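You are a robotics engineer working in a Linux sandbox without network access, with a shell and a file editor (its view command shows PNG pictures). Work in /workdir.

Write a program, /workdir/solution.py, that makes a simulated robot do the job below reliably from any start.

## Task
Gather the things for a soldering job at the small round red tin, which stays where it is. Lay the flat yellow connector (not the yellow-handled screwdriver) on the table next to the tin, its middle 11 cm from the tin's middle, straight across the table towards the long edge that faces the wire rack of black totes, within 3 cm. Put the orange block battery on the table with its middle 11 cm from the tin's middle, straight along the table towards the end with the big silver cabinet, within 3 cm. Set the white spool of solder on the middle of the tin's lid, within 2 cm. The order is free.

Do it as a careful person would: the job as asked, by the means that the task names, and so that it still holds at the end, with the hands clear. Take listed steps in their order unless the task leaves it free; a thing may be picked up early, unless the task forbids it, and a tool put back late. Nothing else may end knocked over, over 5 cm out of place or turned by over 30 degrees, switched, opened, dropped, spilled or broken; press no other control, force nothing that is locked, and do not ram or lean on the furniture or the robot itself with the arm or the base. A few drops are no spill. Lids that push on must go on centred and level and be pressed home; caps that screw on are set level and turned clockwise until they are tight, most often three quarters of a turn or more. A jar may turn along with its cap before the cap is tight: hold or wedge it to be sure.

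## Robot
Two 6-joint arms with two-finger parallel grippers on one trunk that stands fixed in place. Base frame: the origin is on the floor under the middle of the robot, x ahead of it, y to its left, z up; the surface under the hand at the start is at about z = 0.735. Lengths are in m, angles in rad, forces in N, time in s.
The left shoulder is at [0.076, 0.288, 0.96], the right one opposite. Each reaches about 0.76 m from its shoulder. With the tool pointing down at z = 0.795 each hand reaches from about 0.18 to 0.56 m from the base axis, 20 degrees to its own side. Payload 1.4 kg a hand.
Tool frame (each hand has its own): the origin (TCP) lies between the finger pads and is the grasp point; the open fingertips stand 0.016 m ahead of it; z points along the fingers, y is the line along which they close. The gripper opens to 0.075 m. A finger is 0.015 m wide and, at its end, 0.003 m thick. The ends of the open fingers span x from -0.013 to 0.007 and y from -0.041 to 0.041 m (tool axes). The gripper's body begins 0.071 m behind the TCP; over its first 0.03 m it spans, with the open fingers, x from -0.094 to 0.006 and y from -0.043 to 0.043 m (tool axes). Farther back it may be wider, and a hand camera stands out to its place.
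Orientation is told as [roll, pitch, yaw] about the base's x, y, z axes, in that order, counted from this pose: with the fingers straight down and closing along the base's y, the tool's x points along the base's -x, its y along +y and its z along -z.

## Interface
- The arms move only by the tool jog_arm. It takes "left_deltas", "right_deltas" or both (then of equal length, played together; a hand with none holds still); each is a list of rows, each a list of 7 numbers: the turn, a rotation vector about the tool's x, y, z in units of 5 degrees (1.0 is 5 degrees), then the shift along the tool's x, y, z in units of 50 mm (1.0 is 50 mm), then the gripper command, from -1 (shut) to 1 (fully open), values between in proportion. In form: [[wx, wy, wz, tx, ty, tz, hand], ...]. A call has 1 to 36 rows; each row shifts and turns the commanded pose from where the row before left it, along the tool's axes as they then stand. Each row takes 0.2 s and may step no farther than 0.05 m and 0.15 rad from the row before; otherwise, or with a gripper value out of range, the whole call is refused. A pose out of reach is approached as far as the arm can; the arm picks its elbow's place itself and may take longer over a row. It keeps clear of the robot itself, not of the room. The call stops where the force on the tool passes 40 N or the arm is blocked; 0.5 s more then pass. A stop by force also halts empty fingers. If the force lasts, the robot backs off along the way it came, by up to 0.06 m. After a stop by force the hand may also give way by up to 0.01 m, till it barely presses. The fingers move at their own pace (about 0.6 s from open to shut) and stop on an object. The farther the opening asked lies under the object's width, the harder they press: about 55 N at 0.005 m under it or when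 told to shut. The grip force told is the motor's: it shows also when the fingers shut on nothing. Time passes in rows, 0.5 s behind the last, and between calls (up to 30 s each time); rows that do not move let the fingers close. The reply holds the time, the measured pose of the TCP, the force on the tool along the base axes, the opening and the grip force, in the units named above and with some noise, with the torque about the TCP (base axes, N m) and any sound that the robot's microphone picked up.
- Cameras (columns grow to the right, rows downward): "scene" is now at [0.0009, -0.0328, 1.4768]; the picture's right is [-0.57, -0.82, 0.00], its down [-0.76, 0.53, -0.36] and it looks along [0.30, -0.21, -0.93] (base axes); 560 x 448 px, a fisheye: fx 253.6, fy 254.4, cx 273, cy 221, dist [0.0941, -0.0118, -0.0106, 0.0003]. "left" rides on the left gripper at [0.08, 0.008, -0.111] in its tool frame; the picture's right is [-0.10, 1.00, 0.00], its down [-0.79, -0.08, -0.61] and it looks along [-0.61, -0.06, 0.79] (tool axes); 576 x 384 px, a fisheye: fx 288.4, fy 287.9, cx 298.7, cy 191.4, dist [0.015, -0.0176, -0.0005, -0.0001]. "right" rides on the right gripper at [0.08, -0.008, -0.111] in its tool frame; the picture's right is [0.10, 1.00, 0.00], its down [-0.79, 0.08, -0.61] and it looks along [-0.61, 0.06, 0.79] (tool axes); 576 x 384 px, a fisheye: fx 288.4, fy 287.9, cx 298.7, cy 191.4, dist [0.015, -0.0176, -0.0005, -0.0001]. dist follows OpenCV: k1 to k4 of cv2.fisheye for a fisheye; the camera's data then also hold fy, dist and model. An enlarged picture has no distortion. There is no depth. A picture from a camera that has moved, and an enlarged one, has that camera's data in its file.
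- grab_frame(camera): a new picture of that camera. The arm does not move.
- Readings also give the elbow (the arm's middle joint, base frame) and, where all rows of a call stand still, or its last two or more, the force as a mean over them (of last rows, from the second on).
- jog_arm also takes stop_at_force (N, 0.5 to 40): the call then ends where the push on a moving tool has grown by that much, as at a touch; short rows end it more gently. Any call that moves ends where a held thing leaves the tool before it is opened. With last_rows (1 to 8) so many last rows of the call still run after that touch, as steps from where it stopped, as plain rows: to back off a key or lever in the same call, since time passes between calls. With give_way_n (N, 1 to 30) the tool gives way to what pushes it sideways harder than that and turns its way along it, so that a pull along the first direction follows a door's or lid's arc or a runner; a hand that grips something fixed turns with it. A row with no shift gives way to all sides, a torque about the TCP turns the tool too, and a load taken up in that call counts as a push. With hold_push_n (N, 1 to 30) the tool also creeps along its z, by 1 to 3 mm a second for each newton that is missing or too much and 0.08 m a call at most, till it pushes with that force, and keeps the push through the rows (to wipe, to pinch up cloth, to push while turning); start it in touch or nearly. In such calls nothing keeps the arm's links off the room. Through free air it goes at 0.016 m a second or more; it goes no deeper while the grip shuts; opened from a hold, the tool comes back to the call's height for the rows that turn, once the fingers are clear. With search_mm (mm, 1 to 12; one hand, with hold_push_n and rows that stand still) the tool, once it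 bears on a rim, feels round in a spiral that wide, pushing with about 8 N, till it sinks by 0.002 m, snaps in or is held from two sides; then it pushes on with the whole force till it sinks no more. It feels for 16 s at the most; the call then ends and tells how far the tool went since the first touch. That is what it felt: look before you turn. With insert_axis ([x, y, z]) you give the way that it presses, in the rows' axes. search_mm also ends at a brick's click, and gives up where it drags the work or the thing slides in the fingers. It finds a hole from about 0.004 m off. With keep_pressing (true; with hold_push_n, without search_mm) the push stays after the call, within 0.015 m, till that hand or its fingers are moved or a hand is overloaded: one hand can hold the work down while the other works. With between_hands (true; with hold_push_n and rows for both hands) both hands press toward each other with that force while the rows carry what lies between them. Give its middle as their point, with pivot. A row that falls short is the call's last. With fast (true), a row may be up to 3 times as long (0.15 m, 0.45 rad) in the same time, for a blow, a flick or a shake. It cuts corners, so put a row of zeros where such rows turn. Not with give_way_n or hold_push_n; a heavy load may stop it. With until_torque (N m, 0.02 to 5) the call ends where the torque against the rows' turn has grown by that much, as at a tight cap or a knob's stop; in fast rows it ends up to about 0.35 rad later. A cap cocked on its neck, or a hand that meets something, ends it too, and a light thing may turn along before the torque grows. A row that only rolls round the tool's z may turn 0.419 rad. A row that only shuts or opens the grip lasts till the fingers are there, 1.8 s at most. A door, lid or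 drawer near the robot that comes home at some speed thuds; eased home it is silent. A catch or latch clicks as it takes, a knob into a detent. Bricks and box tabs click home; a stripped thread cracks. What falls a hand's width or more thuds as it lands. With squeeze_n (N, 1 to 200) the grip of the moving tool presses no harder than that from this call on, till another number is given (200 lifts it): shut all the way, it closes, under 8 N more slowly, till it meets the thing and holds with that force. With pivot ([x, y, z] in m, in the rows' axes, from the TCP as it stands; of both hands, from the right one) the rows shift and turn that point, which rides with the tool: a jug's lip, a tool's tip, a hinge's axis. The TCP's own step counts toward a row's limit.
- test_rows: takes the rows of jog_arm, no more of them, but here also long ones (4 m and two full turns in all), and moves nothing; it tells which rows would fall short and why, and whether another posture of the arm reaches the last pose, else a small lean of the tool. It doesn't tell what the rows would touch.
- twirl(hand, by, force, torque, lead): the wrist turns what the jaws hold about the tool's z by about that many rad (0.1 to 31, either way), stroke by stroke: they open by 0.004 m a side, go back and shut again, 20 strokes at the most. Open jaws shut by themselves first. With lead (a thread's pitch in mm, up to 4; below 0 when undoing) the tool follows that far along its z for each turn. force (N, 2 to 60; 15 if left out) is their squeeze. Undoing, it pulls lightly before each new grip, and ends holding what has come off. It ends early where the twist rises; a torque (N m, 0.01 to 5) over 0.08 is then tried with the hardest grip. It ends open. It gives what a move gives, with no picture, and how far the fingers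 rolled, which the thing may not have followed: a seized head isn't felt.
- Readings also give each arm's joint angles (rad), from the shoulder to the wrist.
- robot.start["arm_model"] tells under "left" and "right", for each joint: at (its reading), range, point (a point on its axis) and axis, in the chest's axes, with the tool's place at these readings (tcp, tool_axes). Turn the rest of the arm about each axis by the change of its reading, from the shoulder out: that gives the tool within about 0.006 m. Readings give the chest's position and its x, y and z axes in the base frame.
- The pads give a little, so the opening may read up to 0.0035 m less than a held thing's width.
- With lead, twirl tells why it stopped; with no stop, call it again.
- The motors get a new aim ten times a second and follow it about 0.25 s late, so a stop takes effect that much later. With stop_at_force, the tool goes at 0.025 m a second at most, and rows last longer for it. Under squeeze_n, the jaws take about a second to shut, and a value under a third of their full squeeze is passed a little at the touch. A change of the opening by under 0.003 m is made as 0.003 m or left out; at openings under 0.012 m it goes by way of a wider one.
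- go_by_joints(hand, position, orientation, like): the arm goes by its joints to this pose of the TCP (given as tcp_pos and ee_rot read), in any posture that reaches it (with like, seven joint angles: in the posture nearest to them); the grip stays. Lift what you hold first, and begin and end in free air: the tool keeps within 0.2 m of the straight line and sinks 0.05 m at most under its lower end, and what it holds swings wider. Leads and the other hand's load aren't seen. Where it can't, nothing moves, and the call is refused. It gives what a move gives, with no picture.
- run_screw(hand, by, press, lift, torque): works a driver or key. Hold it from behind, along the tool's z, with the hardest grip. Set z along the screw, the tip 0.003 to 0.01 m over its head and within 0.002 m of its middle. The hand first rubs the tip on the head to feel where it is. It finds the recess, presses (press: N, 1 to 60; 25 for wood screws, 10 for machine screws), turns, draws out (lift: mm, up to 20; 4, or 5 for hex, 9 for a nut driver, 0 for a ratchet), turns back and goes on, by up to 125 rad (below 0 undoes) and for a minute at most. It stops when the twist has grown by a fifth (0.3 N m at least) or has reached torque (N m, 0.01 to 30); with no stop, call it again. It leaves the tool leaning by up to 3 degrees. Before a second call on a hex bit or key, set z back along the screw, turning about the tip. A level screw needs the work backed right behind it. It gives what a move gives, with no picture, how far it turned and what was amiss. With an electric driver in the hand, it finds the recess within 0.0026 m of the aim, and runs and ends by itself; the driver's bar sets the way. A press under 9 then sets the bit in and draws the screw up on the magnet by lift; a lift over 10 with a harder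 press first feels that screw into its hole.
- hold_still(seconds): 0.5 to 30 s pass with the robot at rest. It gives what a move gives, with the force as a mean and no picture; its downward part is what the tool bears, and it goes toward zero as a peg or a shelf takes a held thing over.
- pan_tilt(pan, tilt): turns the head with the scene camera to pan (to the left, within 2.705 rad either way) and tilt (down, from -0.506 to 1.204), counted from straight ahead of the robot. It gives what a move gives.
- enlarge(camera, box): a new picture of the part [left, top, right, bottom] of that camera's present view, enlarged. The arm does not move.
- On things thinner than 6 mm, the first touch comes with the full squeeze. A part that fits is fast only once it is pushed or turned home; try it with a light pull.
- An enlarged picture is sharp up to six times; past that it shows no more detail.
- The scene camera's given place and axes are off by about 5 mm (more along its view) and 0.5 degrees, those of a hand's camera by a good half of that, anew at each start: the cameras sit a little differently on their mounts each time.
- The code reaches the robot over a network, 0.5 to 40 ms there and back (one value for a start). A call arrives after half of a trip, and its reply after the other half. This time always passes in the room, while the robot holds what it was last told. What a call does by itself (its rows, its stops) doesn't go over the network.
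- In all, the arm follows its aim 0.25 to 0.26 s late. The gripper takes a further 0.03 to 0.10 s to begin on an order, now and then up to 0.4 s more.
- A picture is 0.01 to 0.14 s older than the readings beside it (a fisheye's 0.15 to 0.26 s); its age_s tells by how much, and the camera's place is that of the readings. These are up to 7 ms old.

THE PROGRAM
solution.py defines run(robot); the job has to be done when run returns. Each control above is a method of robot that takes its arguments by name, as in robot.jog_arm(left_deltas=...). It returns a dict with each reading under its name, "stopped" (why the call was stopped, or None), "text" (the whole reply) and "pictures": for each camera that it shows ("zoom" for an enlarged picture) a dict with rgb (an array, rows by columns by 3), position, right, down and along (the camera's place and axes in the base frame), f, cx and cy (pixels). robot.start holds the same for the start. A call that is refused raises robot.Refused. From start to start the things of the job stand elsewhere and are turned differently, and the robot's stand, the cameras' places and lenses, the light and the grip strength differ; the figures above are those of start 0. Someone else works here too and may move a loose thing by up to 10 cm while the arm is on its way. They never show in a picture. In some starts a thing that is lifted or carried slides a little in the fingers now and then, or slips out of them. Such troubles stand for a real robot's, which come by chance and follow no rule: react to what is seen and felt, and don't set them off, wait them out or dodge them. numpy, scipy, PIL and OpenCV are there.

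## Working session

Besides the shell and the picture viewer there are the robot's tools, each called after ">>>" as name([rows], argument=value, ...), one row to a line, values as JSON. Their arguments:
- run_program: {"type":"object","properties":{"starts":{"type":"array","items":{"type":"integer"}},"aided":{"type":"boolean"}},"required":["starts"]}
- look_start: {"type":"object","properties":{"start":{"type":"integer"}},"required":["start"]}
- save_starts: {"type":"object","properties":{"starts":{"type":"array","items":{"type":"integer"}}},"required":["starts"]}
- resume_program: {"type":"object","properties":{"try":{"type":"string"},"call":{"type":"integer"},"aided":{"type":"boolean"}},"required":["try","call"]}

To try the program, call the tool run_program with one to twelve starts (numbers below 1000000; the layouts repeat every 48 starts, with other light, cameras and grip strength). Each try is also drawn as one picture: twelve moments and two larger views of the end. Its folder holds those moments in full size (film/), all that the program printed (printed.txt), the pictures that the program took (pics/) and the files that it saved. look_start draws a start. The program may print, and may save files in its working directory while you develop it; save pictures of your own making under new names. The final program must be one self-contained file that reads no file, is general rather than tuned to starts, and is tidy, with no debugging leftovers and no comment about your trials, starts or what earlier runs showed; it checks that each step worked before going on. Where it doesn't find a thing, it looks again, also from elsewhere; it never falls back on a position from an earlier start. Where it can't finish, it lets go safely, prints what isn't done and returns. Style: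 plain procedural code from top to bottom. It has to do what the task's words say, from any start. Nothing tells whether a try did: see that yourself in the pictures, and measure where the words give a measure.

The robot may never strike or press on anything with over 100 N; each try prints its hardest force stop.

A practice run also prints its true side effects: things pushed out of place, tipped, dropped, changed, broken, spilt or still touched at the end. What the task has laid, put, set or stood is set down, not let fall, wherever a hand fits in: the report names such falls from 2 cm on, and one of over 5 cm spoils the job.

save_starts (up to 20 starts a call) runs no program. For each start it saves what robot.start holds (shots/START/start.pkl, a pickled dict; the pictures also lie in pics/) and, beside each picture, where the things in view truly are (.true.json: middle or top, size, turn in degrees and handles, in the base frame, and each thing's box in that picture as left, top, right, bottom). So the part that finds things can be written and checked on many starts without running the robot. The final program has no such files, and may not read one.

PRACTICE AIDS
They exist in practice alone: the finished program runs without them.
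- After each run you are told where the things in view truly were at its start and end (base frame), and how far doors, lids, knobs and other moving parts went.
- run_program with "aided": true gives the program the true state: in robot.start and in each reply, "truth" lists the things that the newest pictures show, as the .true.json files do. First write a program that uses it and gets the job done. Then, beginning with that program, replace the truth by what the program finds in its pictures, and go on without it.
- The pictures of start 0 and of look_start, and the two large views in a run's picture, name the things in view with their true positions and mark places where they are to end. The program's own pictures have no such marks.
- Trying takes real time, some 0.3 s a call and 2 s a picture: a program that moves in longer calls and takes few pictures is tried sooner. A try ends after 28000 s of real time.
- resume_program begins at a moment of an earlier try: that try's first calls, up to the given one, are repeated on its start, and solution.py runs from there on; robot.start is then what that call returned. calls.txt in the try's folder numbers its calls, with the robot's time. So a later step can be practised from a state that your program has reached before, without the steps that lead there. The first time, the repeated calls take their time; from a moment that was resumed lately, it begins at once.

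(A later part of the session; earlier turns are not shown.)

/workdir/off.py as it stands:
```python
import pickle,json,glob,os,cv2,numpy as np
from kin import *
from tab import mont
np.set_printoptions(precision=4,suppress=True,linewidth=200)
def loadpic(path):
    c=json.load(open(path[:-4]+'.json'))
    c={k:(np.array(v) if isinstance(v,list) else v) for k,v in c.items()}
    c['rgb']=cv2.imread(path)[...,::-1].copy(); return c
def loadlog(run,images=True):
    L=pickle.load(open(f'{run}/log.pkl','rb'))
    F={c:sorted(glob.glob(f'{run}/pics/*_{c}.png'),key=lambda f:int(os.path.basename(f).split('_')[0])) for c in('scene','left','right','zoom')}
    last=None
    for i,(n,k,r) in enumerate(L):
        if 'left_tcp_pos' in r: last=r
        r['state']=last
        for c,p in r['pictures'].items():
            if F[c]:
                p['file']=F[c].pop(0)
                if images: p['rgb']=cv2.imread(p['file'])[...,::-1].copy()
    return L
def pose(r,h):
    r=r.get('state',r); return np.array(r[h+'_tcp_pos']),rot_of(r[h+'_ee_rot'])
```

```bash
cd /workdir && cat t83.py; for s in 337 339 348; do echo "=== $s"; grep -n "SETBACK\|STOP\|plan \|grip \|lowered\|touch\|find scene connector" runs/068_start$s/notes.txt | cut -c1-200 ; done
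```

```text
from off import *
import cv2,numpy as np,sys
from t75 import sheet,to_pixels
# head-camera close-ups of a place over a run, and hand pictures by number
ims=[]; run=sys.argv[1]; P=np.array(eval(sys.argv[2])); L=loadlog('runs/'+run); last=-99
for i,(n,k,r) in enumerate(L):
    if n=='enlarge' and k['camera']=='scene' and i>last+18:
        p=r['pictures']['zoom']; q=to_pixels(p,P); h,w=p['rgb'].shape[:2]; rad=p['f']*.11/np.linalg.norm(P-p['position'])
        if rad<q[0]<w-rad and rad<q[1]<h-rad:
            im=cv2.resize(p['rgb'][int(q[1]-rad):int(q[1]+rad),int(q[0]-rad):int(q[0]+rad)],(460,460)); cv2.drawMarker(im,(230,230),(255,0,0)); cv2.putText(im,f'{run[-3:]} {i}',(5,20),0,.6,(255,255,0),2); ims.append(im); last=i
for i in eval(sys.argv[3]) if len(sys.argv)>3 else []:
    im=cv2.resize(L[i][2]['pictures']['zoom']['rgb'],(460,460)); cv2.putText(im,f'{i}',(5,20),0,.6,(255,255,0),2); ims.append(im)
sheet(ims)
=== 337
6:[28] find scene connector [747.  38. 746.] yaw -14  1.0
11:[40] plan connector left cost 17.7 (place 1.1) [713.2  39.3 756.6] head -2 tilt 54 bank -14 pad [-25.2  -5.4   9.8] open 65 gaps [ 5.2 19.2  4.6] spare 6 -> [515.6 -25.9 761.5] head -78 tilt 50 ban
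12:[40] plan battery right cost 0.8 (place 0.0) [410.8 145.1 764.7] head 8 tilt 33 bank 0 pad [0. 0. 2.] open 45 gaps [107.2 101.8  68.9] spare 35 -> [ 406.1 -171.   764.7] head 10 tilt 33 bank 0
17:[45] plan battery right cost 1.1 (place 0.0) [411.6 144.4 763.9] head 10 tilt 39 bank 0 pad [-0.  0.  2.] open 45 gaps [ 93.8 100.9  53.9] spare 35 -> [ 405.7 -171.1  763.9] head 10 tilt 39 bank 0
31:[55]   lowered [-0.2 -0.1 -1.2] height 13.341802827438798 spare 33.54912236936725 [0.5 0.2 1.2]
32:[56]   grip 0.0161 52.3
65:[82]   touch [6.1 1.3 0.2]
69:[94] find scene connector [747.2  38.1 746. ] yaw -14  1.0
74:[106] plan connector left cost 16.1 (place 0.9) [713.4  39.5 756.6] head -2 tilt 54 bank -14 pad [-25.2  -5.4   9.8] open 65 gaps [ 7.4 17.7  4.6] spare 5 -> [504.9 -30.  761.5] head -58 tilt 50 ba
77:[109] plan connector left cost 11.7 (place 1.0) [719.   38.5 756.8] head 5 tilt 54 bank -14 pad [-18.6  -6.    9.9] open 66 gaps [17.2 18.8  4.8] spare 8 -> [509.8 -34.5 761.2] head -62 tilt 50 ban
82:[112] plan connector left cost 11.3 (place 1.0) [718.5  37.1 756.8] head 5 tilt 54 bank -14 pad [-18.6  -6.    9.9] open 66 gaps [18.7 19.4  4.8] spare 8 -> [509.8 -34.5 761.2] head -62 tilt 50 ban
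92:[121]   lowered [ 4.3 -3.8 12.5] height -2.42861286636753e-14 spare 12.751087847982067 [-7.   4.   3.5]
93:[122]   grip 0.0 37.6
94:[122] SETBACK the connector is not in the fingers
98:[132] find scene connector [750.1  25.7 746. ] yaw -3  1.0
103:[144] plan connector left cost 18.1 (place 1.1) [714.3  27.5 756.1] head -3 tilt 56 bank -14 pad [-27.8   0.    9.5] open 54 gaps [13.8 19.5  0. ] spare 4 -> [504.7 -27.9 761. ] head -60 tilt 52 b
106:[147] plan connector left cost 13.3 (place 0.9) [713.7  29.2 755.6] head -2 tilt 53 bank -14 pad [-27.8  -0.    8.5] open 54 gaps [14.2 22.6  7.8] spare 7 -> [499.7 -31.2 760.4] head -50 tilt 49 b
122:[159]   lowered [-1.2  0.4 -1.2] height -7.806255641895632e-15 spare 15.918710835848504 [-6.7  3.   2.7]
123:[160]   grip 0.0248 52.5
172:[194]   touch [  3.2  -3.6 -12.1]
176:[205] find scene connector [516.5 -63.2 746. ] yaw 111  0.9
181:[217] plan spool right cost 2.3 (place 1.1) [243.  -24.4 756. ] head 60 tilt -9 bank 0 pad [ 0.  0. -2.] open 75 gaps [95.4 71.2 76.5] spare 124 -> [411.8 -63.1 816.4] head 93 tilt -6 bank 0
186:[222] plan spool right cost 2.7 (place 1.4) [244.  -24.4 755.9] head 60 tilt -6 bank 0 pad [ 0.  0. -2.] open 75 gaps [95.1 71.2 79.3] spare 111 -> [413.3 -62.8 814.9] head 121 tilt -6 bank 0
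203:[233]   lowered [-1.   0.4  0.3] height 4.235717551882456 spare 110.46468194756947 [ 0.  -0.1  1.5]
204:[234]   grip 0.0549 52.4
241:[258]   touch [ 0.  -0.7  1.5]
244:[269] find scene connector [516.4 -63.3 746. ] yaw 111  0.9
=== 339
6:[30] find scene connector [731.6  93.  746. ] yaw -14  1.0
11:[42] plan connector left cost 6.2 (place 1.0) [708.2  94.  753.1] head -2 tilt 50 bank -7 pad [-15.1  -3.2   5.6] open 60 gaps [12.2 15.3 15. ] spare 11 -> [515.   19.6 757.4] head -68 tilt 46 bank
12:[42] plan battery left cost 0.8 (place 0.0) [365.2  72.4 765.1] head -20 tilt 30 bank 0 pad [0. 0. 2.] open 54 gaps [68.1 19.3 76.2] spare 232 -> [ 407.1 -109.8  765.1] head -20 tilt 30 bank 0
17:[47] plan battery left cost 0.9 (place 0.1) [365.6  72.4 765.1] head -20 tilt 30 bank 0 pad [0. 0. 2.] open 54 gaps [67.8 18.9 76.2] spare 232 -> [ 407.1 -109.8  765.1] head -20 tilt 30 bank 0
34:[58]   lowered [-0.8  0.8  0.2] height 13.70577136594009 spare 233.53070255881082 [ 0.2 -0.4  1.7]
35:[59]   grip 0.0252 54.7
68:[85]   touch [ 2.8 -2.9 -0.9]
72:[97] find scene connector [731.6  93.  746. ] yaw -14  1.0
77:[109] plan connector left cost 6.2 (place 1.0) [708.2  94.  753.1] head -2 tilt 50 bank -7 pad [-15.1  -3.2   5.6] open 60 gaps [12.2 15.5 15. ] spare 11 -> [514.9  19.6 757.4] head -68 tilt 45 ban
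80:[112] plan connector left cost 6.0 (place 1.0) [707.1  94.8 753.4] head -2 tilt 48 bank -7 pad [-15.1  -3.2   5.7] open 60 gaps [12.8 16.  18.9] spare 12 -> [511.4  17.8 757.6] head -58 tilt 44 ban
92:[122]   lowered [-1.5  0.7 -1.3] height -3.165870343657673e-14 spare 7.279136069537895 [-3.1  0.6  3.1]
93:[123]   grip 0.0252 54.6
124:[139] STOP left None [-2.7  1.4  6.3] [-16.2  12.7 -35.6]
125:[140] SETBACK the left hand did not follow
128:[144] STOP left None [-7.   2.5  2.9] [-13.8   7.6 -31.8]
138:[163] find scene connector [742.8  90.3 746. ] yaw -15  1.0
143:[175] plan connector left cost 10.4 (place 1.0) [720.2  89.3 756.9] head 3 tilt 51 bank -14 pad [-13.9  -4.5   9.6] open 63 gaps [14.6 29.4 12.7] spare 8 -> [510.2  15.9 761. ] head -52 tilt 47 ba
146:[178] plan connector left cost 9.7 (place 0.9) [719.3  89.2 757.1] head 3 tilt 50 bank -14 pad [-13.9  -4.5   9.7] open 63 gaps [15.9 30.2 16.5] spare 10 -> [510.3  15.8 761.3] head -52 tilt 46 ba
158:[188]   lowered [3.1 0.4 1.5] height 7.806255641895632e-15 spare 11.23991319754991 [-5.5  1.7  3. ]
159:[189]   grip 0.0252 54.6
182:[198] SETBACK there is no room to set the connector down
196:[213] STOP left None [0.2 0.5 4.2] [-15.7   4.7 -31. ]
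200:[225] find scene connector [749.4  88.5 746. ] yaw -13  1.0
205:[237] plan connector left cost 14.5 (place 1.0) [715.6  89.2 752.9] head -1 tilt 54 bank 0 pad [-25.2  -5.4   6. ] open 65 gaps [ 9.4 30.5  5.6] spare 9 -> [510.8  29.1 757.9] head -68 tilt 50 ban
208:[240] plan connector left cost 13.0 (place 1.0) [720.   89.3 753.1] head -1 tilt 53 bank 0 pad [-20.2  -4.3   6. ] open 63 gaps [ 6.4 35.9 10.1] spare 8 -> [512.7  24.3 757.8] head -68 tilt 49 ban
213:[243] plan connector left cost 12.8 (place 1.0) [719.9  88.8 752.9] head -1 tilt 54 bank 0 pad [-20.2  -4.3   6. ] open 63 gaps [ 6.8 34.2  5.6] spare 10 -> [512.7  24.3 757.5] head -68 tilt 50 ba
221:[250]   lowered [ 1.5  1.6 -3.5] height 4.4287797799932305 spare 13.73665073093977 [-8.2  3.5  4.4]
222:[251]   grip 0.0252 54.5
233:[255] STOP left stopped in row 10 (left hand): the held thing left the tool; the commanded pose is now the measured one [-7.2  3.1 -1. ] [-195.8  -65.5   13.2]
234:[256] SETBACK stopped in row 10 (left hand): the held thing left the tool; the commanded pose is now the measured one
238:[266] find scene connector [731.9 101.4 746. ] yaw -28  0.97
243:[278] plan connector left cost 9.5 (place 0.7) [709.9 119.6 753.3] head -40 tilt 50 bank 7 pad [-20.2   4.3   5.8] open 63 gaps [13.1 31.1 17.1] spare 12 -> [514.2  24.8 757.9] head -72 tilt 46 ba
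246:[281] plan connector left cost 9.3 (place 0.4) [705.1 116.  753.9] head -28 tilt 46 bank 0 pad [-22.2   0.    6. ] open 54 gaps [ 9.2 41.3 25.7] spare 9 -> [508.2  24.3 753.9] head -60 tilt 46 ban
255:[289] plan connector left cost 9.8 (place 0.4) [705.2 115.6 753.7] head -28 tilt 48 bank 0 pad [-22.2   0.    6. ] open 54 gaps [ 7.  40.2 21.8] spare 10 -> [508.2  24.3 753.7] head -60 tilt 48 ba
263:[296]   lowered [ 1.2 -1.4 -6.2] height 4.289521113473804 spare 10.47994232267413 [-7.6  2.2  4.7]
264:[297]   grip 0.0252 55.0
307:[324]   touch [ 5.8 -3.9 -2.7]
311:[336] find scene connector [527.8  -9.  746. ] yaw 110  0.97
316:[348] plan spool right cost 1.7 (place 0.6) [276.2 -82.1 755.3] head 50 tilt 3 bank 0 pad [ 0.  0. -2.] open 75 gaps [49.5 46.6 77.8] spare 196 -> [410.4  -5.6 814.3] head 51 tilt 3 bank 0
321:[353] plan spool right cost 1.8 (place 0.6) [275.9 -80.6 755.5] head 50 tilt 0 bank 0 pad [ 0.  0. -2.] open 75 gaps [43.1 40.  78.5] spare 189 -> [410.7  -5.3 814.5] head 51 tilt 0 bank 0
328:[358] SETBACK the spool is not where it was
332:[369] find scene connector [527.8  -8.8 746. ] yaw 110  0.98
337:[381] plan spool left cost 2.8 (place 1.2) [219.6 -55.9 756.6] head 10 tilt -27 bank 0 pad [ 0.  0. -2.] open 75 gaps [47.2 61.1 42.1] spare 86 -> [412.9  -2.6 815.6] head 50 tilt -27 bank 0
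342:[386] plan spool left cost 3.1 (place 1.3) [218.8 -55.7 756.5] head 20 tilt -24 bank 0 pad [ 0.  0. -2.] open 75 gaps [51.6 63.7 48.2] spare 114 -> [412.8  -3.  815.5] head 60 tilt -24 bank 0
355:[395]   lowered [-1.3  0.4  0.2] height 4.057880951989112 spare 115.93359700421918 [-1.8  2.3  1. ]
356:[396]   grip 0.0563 55.0
365:[400] STOP left stopped in row 6 (left hand): the held thing left the tool; the commanded pose is now the measured one [-0.6  1.4 -0.2] [175.5  42.8  19.1]
366:[401] SETBACK stopped in row 6 (left hand): the held thing left the tool; the commanded pose is now the measured one
370:[412] find scene connector [527.9  -8.7 746. ] yaw 110  1.0
375:[424] plan spool right cost 3.6 (place 1.0) [234.7 -49.8 756.5] head -40 tilt -21 bank 0 pad [ 0.  0. -2.] open 75 gaps [63.8 55.8 54.1] spare 217 -> [412.4  -1.3 815.5] head -52 tilt -21 bank 0
380:[429] plan spool right cost 3.8 (place 0.9) [235.5 -49.3 756.5] head -40 tilt -24 bank 0 pad [ 0.  0. -2.] open 75 gaps [57.7 55.1 48.2] spare 224 -> [412.4  -1.5 817. ] head -41 tilt -21 bank 0
397:[440]   lowered [-0.4  0.7 -0.7] height 4.057880951989112 spare 223.64301471858155 [-0.8 -0.5  1.8]
398:[441]   grip 0.0557 55.3
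434:[465]   touch [0.8 0.2 0.7]
437:[476] find scene connector [527.8  -8.8 746. ] yaw 110  0.99
=== 348
6:[30] find scene connector [715.4  11.5 746. ] yaw -14  0.92
11:[42] plan connector left cost 15.0 (place 1.6) [692.9  20.3 757.2] head -20 tilt 52 bank -21 pad [-16.1   1.7  10.2] open 46 gaps [9.6 5.9 7.2] spare 10 -> [500.9 -32.6 761.2] head -26 tilt 49 bank
12:[42] plan battery left cost 0.7 (place 0.1) [523.2  48.6 765.1] head -18 tilt 30 bank 0 pad [0. 0. 2.] open 45 gaps [65.2 39.8 76.2] spare 88 -> [ 403.9 -150.4  765.1] head -20 tilt 30 bank 0
17:[46] plan battery left cost 1.0 (place 0.1) [521.6  48.5 765.1] head -19 tilt 30 bank 0 pad [0. 0. 2.] open 45 gaps [64.3 41.1 76.2] spare 89 -> [ 403.9 -150.4  765.1] head -20 tilt 30 bank 0
35:[58]   lowered [-1.9  0.1  2. ] height 13.70577136594009 spare 89.93210702776194 [-2.2  0.8  1.4]
36:[59]   grip 0.0161 55.2
67:[82]   touch [ 1.2 -1.7  4.1]
71:[94] find scene connector [715.2  11.7 746. ] yaw -14  0.93
76:[106] plan connector left cost 12.2 (place 0.7) [692.7  20.3 756. ] head -20 tilt 52 bank -14 pad [-16.1   1.7   8.9] open 57 gaps [5.6 5.  8.2] spare 10 -> [508.8 -23.9 760.1] head -56 tilt 49 ban
79:[109] plan connector left cost 12.0 (place 0.7) [691.8  18.1 756.2] head -18 tilt 51 bank -14 pad [-16.1   1.7   8.9] open 57 gaps [ 5.4  5.6 12. ] spare 8 -> [508.8 -23.9 760.4] head -56 tilt 47 b
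84:[112] plan connector left cost 12.1 (place 0.7) [690.5  14.6 759. ] head -12 tilt 50 bank -21 pad [-16.7  -0.   11.6] open 54 gaps [11.3  9.4 15.9] spare 10 -> [503.9 -27.6 763. ] head -40 tilt 46 
92:[119]   lowered [ 4.  -1.4  4.1] height -8.673617379884035e-15 spare 5.910964410464681 [-2.3  0.3  4.3]
93:[120] STOP left stopped in row 1 (left hand): the force on the tool passed its limit at 40 N (the readings are from after the stop); the commanded pose is now the measured one [-6.1  3.   0.5] [-10
94:[121] SETBACK stopped in row 1 (left hand): the force on the tool passed its limit at 40 N (the readings are from after the stop); the commanded pose is now the measured one
123:[158] find scene connector [722.   -0.5 746. ] yaw -17  1.0
128:[170] plan connector right cost 17.0 (place 1.2) [699.4  -1.4 760.2] head 1 tilt 52 bank 21 pad [-13.9  -4.5  13.2] open 63 gaps [ 8.  15.8 10.2] spare 6 -> [501.1 -51.3 764.1] head 18 tilt 48 ban
132:[173] plan connector right cost 22.7 (place 1.4) [694.7  -4.3 758.5] head 4 tilt 54 bank 21 pad [-18.6  -6.   11.7] open 55 gaps [4.9 8.9 4.5] spare 5 -> [512.3 -68.8 762.8] head 68 tilt 50 bank 2
139:[177] plan connector right cost 29.3 (place 1.4) [691.3  -4.6 758.8] head 4 tilt 56 bank 21 pad [-23.2  -7.5  12.2] open 58 gaps [2.7 6.6 0.8] spare 5 -> [510.6 -73.3 763.4] head 68 tilt 52 bank 2
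146:[183]   lowered [ 2.  -0.1  3.3] height -2.42861286636753e-14 spare 5.199119131214958 [-5.  -2.4  4.8]
147:[184]   grip 0.0255 54.2
177:[207]   touch [5.6 3.  7.4]
181:[218] find scene connector [533.7 -40.2 746. ] yaw 57  0.99
186:[230] plan spool right cost 1.7 (place 0.6) [276.8 -71.9 755.5] head 40 tilt 0 bank 0 pad [ 0.  0. -2.] open 75 gaps [33.2 21.1 78.5] spare 176 -> [408.4 -45.3 814.5] head 40 tilt 0 bank 0
192:[235] plan spool right cost 1.8 (place 0.6) [279.2 -76.  755.3] head 40 tilt 3 bank 0 pad [ 0.  0. -2.] open 75 gaps [38.1 26.8 77.8] spare 184 -> [408.1 -45.4 814.3] head 39 tilt 3 bank 0
212:[246]   lowered [ 0.5 -0.5  0.5] height 4.041310581022306 spare 178.64319763635945 [-0.3 -1.1  3.1]
213:[247]   grip 0.057 54.7
249:[271]   touch [0.5 0.6 0.4]
252:[282] find scene connector [533.8 -40.1 746. ] yaw 57  1.0
```

```bash
cd /workdir && cat src/a_head.py
```

```text
"""Gather a connector, a battery and a spool of solder at the red tin.

The head camera finds the things, the table's edge, the rack and the height of
the clutter. Each thing is then moved by the grip that keeps the most room
round the hand; the hand's camera corrects the arm's readings on the way, and
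the head camera checks the result. Lengths are in m and angles in rad.
"""
from contextlib import suppress
from itertools import product
from types import SimpleNamespace

import cv2
import numpy as np
from scipy import ndimage, signal
from scipy.spatial.transform import Rotation

TABLE = 0.735
BESIDE_TIN = 0.11
UP = np.array([0.0, 0.0, 1.0])
DEGREE = np.pi / 180


# ---------------------------------------------------------------- geometry

def turned(axis, angle):
    """Rotation matrices about a base axis, for one angle or an array of them."""
    angle = np.asarray(angle, float)
    vectors = angle.reshape(-1, 1) * np.eye(3)["xyz".index(axis)]
    return Rotation.from_rotvec(vectors).as_matrix().reshape(angle.shape + (3, 3))


def transposed(axes):
    return np.swapaxes(axes, -1, -2)


def matrix(vector):
    return Rotation.from_rotvec(vector).as_matrix()


def vector(rotation):
    return Rotation.from_matrix(rotation).as_rotvec()


def level(angle):
    """Level unit vectors at these bearings."""
    return np.stack([np.cos(angle), np.sin(angle), 0 * np.asarray(angle)], -1)


def bearing_of(way):
    return np.arctan2(way[..., 1], way[..., 0])


def length(way):
    return np.linalg.norm(way, axis=-1)


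def apart(a, b):
    """Level distance between points."""
    return length((a - b)[..., :2])


def carried(pose, points):
    """Points given in the frame of a pose, or of several, in the base frame."""
    position, axes = pose
    return position[..., None, :] + points @ transposed(axes)


def corners(size):
    return np.array(list(product((-0.5, 0.5), repeat=3))) * np.asarray(size)


def ring(radius, height):
    return radius * level(np.arange(32) * np.pi / 16) + height * UP


def block(size, rounding, height=0.0):
    """Points on a box with rounded edges."""
    ways = np.array(list(product((0, 1), repeat=3))[1:], float)
    ways /= np.linalg.norm(ways, axis=1, keepdims=True)
    eighth = np.array(size) / 2 - rounding + rounding * ways
    return (corners(2)[:, None] * eighth).reshape(-1, 3) + height * UP


def picked(pose, index):
    return pose[0][index], pose[1][index]


def box_distance(points, middle, axes, size):
    beyond = np.abs((points - middle) @ axes) - np.asarray(size) / 2
    return length(np.maximum(beyond, 0)) + np.minimum(beyond.max(-1), 0)


# -------------------------------------------------------------- the things

SIZE = {"spool": np.array([0.058, 0.058, 0.031]),
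        "tin": np.array([0.054, 0.054, 0.059]),
        "battery": np.array([0.026, 0.017, 0.048]),
        "connector": np.array([0.074, 0.026, 0.022])}
ROUND = ("tin", "spool")

# Convex parts whose rims bound the colour of each thing in a picture.
PARTS = {"tin": [np.r_[ring(0.025, -0.0295), ring(0.025, 0.02)],
                 np.r_[ring(0.0267, 0.018), ring(0.0267, 0.0285), ring(0.026, 0.0295)]],
         "spool": [np.r_[ring(0.029, 0.0155), ring(0.029, 0.0135)],
                   np.r_[ring(0.029, -0.0155), ring(0.029, -0.0135)],
                   ring(0.009, 0.0155)],
         "battery": [block((0.0254, 0.0167, 0.0455), 0.0016, -0.00125),
                     block((0.0254, 0.0167, 0.002), 0.001, 0.0205)],
         "connector": [block(SIZE["connector"], 0.0045)]}

# The ways each thing can rest; the first is the proper one.
RESTS = {"tin": [np.eye(3)],
         "spool": [np.eye(3), turned("y", np.pi / 2)],
         "battery": [np.eye(3), turned("y", np.pi / 2), turned("y", np.pi / 2) @ turned("z", np.pi / 2)],
         "connector": [np.eye(3)]}


def new_thing(kind, middle, axes):
    return SimpleNamespace(kind=kind, middle=np.array(middle, float), axes=axes)


def extent(thing, way):
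    """The thing's size along a direction."""
    own = np.abs(np.einsum("...i,...ij->...j", way, thing.axes))
    if thing.kind in ROUND:
        return SIZE[thing.kind][0] * length(own[..., :2]) + SIZE[thing.kind][2] * own[..., 2]
    return own @ SIZE[thing.kind]


def upright(thing):
    return abs(thing.axes[2, 2]) > 0.9


def surface(thing):
    return np.concatenate(PARTS[thing.kind]) @ thing.axes.T + thing.middle


def thing_distance(points, thing):
    if thing.kind not in ROUND:
        return box_distance(points, thing.middle, thing.axes, SIZE[thing.kind])
    own = (points - thing.middle) @ thing.axes
    flat = np.stack([np.hypot(own[..., 0], own[..., 1]), 0 * own[..., 1], own[..., 2]], -1)
    return box_distance(flat, 0, np.eye(3), SIZE[thing.kind])


# ------------------------------------------------------------------ the arms

SIDE = {"left": 1.0, "right": -1.0}
SHOULDER = {hand: np.array([0.06, 0.3 * side, 0.96]) for hand, side in SIDE.items()}
SHOULDER_OFFSET, UPPER_ARM, WRIST_LINK = 0.02, 0.264, 0.074
FOREARM, FOREARM_BEND = np.hypot(0.245, 0.06), np.arctan2(0.06, 0.245)
WRIST_TO_TCP = np.array([0.044, 0.0, 0.1663])
FINGERS_DOWN = np.diag([-1.0, 1.0, -1.0])
PARKED = np.array([0.0, -0.05, 0.0, 1.3, 0.0, np.pi / 2, 0.0])
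INWARD, SWING_AHEAD = 0.4, 0.29
LOWEST = np.array([-2.583, -1.536, -np.inf, 0.035, -1.536, 0.035, -2.059])
HIGHEST = np.array([3.019, 2.059, np.inf, 3.054, 1.536, 3.107, 2.059])
WIDEST = 0.075

# The plate that carries the arms, and the shoulders on it: middle and size.
PLATE = (np.array([0.045, 0.0, 0.825]), np.array([0.24, 0.866, 0.07]))
BODY = [PLATE] + [(place - 0.025 * UP, np.array([0.1, 0.1, 0.14])) for place in SHOULDER.values()]
PLATE_FRONT = PLATE[0][0] + PLATE[1][0] / 2


def joints_for(hand, position, axes):
    """Joint angles for TCP poses, and how much reach each leaves to spare."""
    side = SIDE[hand]
    across, along = axes[..., 0], axes[..., 2]
    wrist = position - axes @ WRIST_TO_TCP - SHOULDER[hand]
    bearing = bearing_of(wrist)
    outward = level(bearing)
    pitch = np.arctan2(-along[..., 2], (along * outward).sum(-1))
    swing = np.arcsin(np.clip((along * np.cross(UP, outward)).sum(-1), -1, 1))
    out = np.hypot(wrist[..., 0], wrist[..., 1]) - SHOULDER_OFFSET - WRIST_LINK * np.cos(pitch)
    up = wrist[..., 2] + WRIST_LINK * np.sin(pitch)
    span = np.hypot(out, up)
    elbow = np.arccos(np.clip((span ** 2 - UPPER_ARM ** 2 - FOREARM ** 2) / (2 * UPPER_ARM * FOREARM), -1, 1))
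    lean = np.arctan2(out, up) - np.arctan2(FOREARM * np.sin(elbow), UPPER_ARM + FOREARM * np.cos(elbow))
    unrolled = -np.sin(pitch)[..., None] * outward - np.cos(pitch)[..., None] * UP
    roll = np.arctan2((np.cross(unrolled, across) * along).sum(-1), (unrolled * across).sum(-1))
    wrist_pitch = pitch - lean - elbow - FOREARM_BEND + np.pi / 2
    joints = np.stack([-side * bearing, lean, 0 * lean, elbow + FOREARM_BEND,
                       wrist_pitch, np.pi / 2 + side * swing, -side * roll], -1)
    return joints, UPPER_ARM + FOREARM - span


def pose_for(hand, joints):
    """TCP poses for joint angles, and points along the arm from the shoulder to the wrist."""
    side = SIDE[hand]
    outward = level(-side * joints[..., 0])

    def dipped(angle):
        return np.cos(angle)[..., None] * outward - np.sin(angle)[..., None] * UP

    forearm_pitch = joints[..., 1] + joints[..., 3] - np.pi / 2
    pitch = forearm_pitch + joints[..., 4]
    shoulder = SHOULDER[hand] + SHOULDER_OFFSET * outward
    elbow = shoulder + UPPER_ARM * dipped(joints[..., 1] - np.pi / 2)
    forearm_end = elbow + FOREARM * dipped(forearm_pitch - FOREARM_BEND)
    wrist = forearm_end + WRIST_LINK * dipped(pitch)
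    swing, roll = side * (joints[..., 5:6] - np.pi / 2), -side * joints[..., 6:7]
    along = np.cos(swing) * dipped(pitch) + np.sin(swing) * np.cross(UP, outward)
    unrolled = dipped(pitch + np.pi / 2)
    across = np.cos(roll) * unrolled + np.sin(roll) * np.cross(along, unrolled)
    axes = np.stack([across, np.cross(along, across), along], -1)
    links = [shoulder + part * (elbow - shoulder) for part in (0.4, 0.7, 1.0)]
    links += [elbow + part * (forearm_end - elbow) for part in (0.25, 0.5, 0.75, 1.0)]
    links += [wrist, wrist - 0.05 * unrolled]
    return wrist + axes @ WRIST_TO_TCP, axes, np.stack(links, -2)


def tool_axes(heading, tilt, bank=0.0):
    """Fingers tilted from straight down toward a heading, their closing line banked."""
    return turned("z", heading) @ turned("x", bank) @ turned("y", -np.asarray(tilt)) @ FINGERS_DOWN


def within_reach(hand, position, axes, reserve=0.0):
    """The poses, drawn in toward the shoulder where the elbow would have to straighten."""
    for _ in range(4):
        joints, spare = joints_for(hand, position, axes)
        position = position + np.minimum(spare - 0.002 - reserve, 0)[..., None] * level(-SIDE[hand] * joints[..., 0])
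    return position, axes


def risen(hand, position, axes, rise):
    """The poses raised. Near the plate they also move ahead, and they keep the elbow from snapping through."""
    clear = position[..., :1] - PLATE_FRONT
    ahead = np.minimum(0.065 - clear, rise - (clear - 0.01).clip(0, 0.025)).clip(0)
    return within_reach(hand, position + rise * UP + ahead * level(0.0), axes, reserve=0.12 * np.squeeze(rise))


def in_range(joints):
    return np.clip(joints, LOWEST + 0.03, HIGHEST - 0.03)


def joint_path(hand, *stations):
    """TCP poses along straight lines between sets of joint angles, closer together where each line ends."""
    stations, legs = in_range(stations), []
    for start, end in zip(stations, stations[1:]):
        parts = np.sin(np.linspace(0, np.pi / 2, int(np.abs(end - start).max() / 0.045) + 2)[1:, None])
        legs.append(start + parts * (end - start))
    return pose_for(hand, np.concatenate(legs))[:2]


def straight_path(hand, start, end, pace):
    """TCP poses on the straight way to an end, spaced by the pace, and closer where a joint has far to turn."""
    twist = vector(start[1].T @ end[1])
    parts = np.linspace(0, 1, 201)[:, None]
    way = start[0] + parts * (end[0] - start[0]), start[1] @ matrix(parts * twist)
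    turning = np.abs(np.diff(joints_for(hand, *way)[0], axis=0)).max(1)
    effort = np.maximum(max(length(end[0] - start[0]), length(twist) / 3, 1e-6) / 200, turning / 5).cumsum()
    marks = np.linspace(0, effort[-1], int(effort[-1] / pace) + 2)[1:]
    return picked(way, 1 + np.searchsorted(effort, marks).clip(0, 199))


def finger_points(opening, side):
    """Points on one finger, in the tool frame. It is a wedge, with a slanted back."""
    # At the tip and at the root: z, the x of the back, and the thickness.
    tip, root = np.array([(0.016, -0.007, 0.003), (-0.066, -0.094, 0.031)])
    sections = tip + np.linspace(0, 1, 11)[:, None] ** 1.2 * (root - tip)
    shut = np.array([[x, side * y, z] for z, back, thick in sections
                     for x in (0.005, back / 2, back) for y in (0.0, thick)])
    return shut + np.multiply.outer(opening, [0, side / 2, 0])[..., None, :]


def both_fingers(opening):
    return np.concatenate([finger_points(opening, side) for side in (1, -1)], -2)


def hand_points(hand):
    """Points on the gripper's body and on its camera, in the tool frame."""
    lens = np.array([0.08, 0.008 * SIDE[hand], -0.111])
    look = turned("y", -0.657)
    cube = np.array(list(product((-0.012, 0, 0.012), (-0.013, 0, 0.013), (-0.027, -0.003)))) @ look.T + lens
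    stalk = [[x, lens[1] * x / lens[0] + y, -0.114] for x in (0.015, 0.035, 0.055, 0.07) for y in (-0.005, 0.005)]
    rack = list(product([0.007], np.linspace(-0.04, 0.04, 9), [-0.058]))
    rail = list(product(np.linspace(-0.094, 0.006, 6), np.linspace(-0.045, 0.045, 5), [-0.071]))
    behind = list(product((-0.094, -0.044, 0.006), (-0.045, 0, 0.045), [-0.1]))
    return np.r_[cube, stalk, rack, rail, behind]
```

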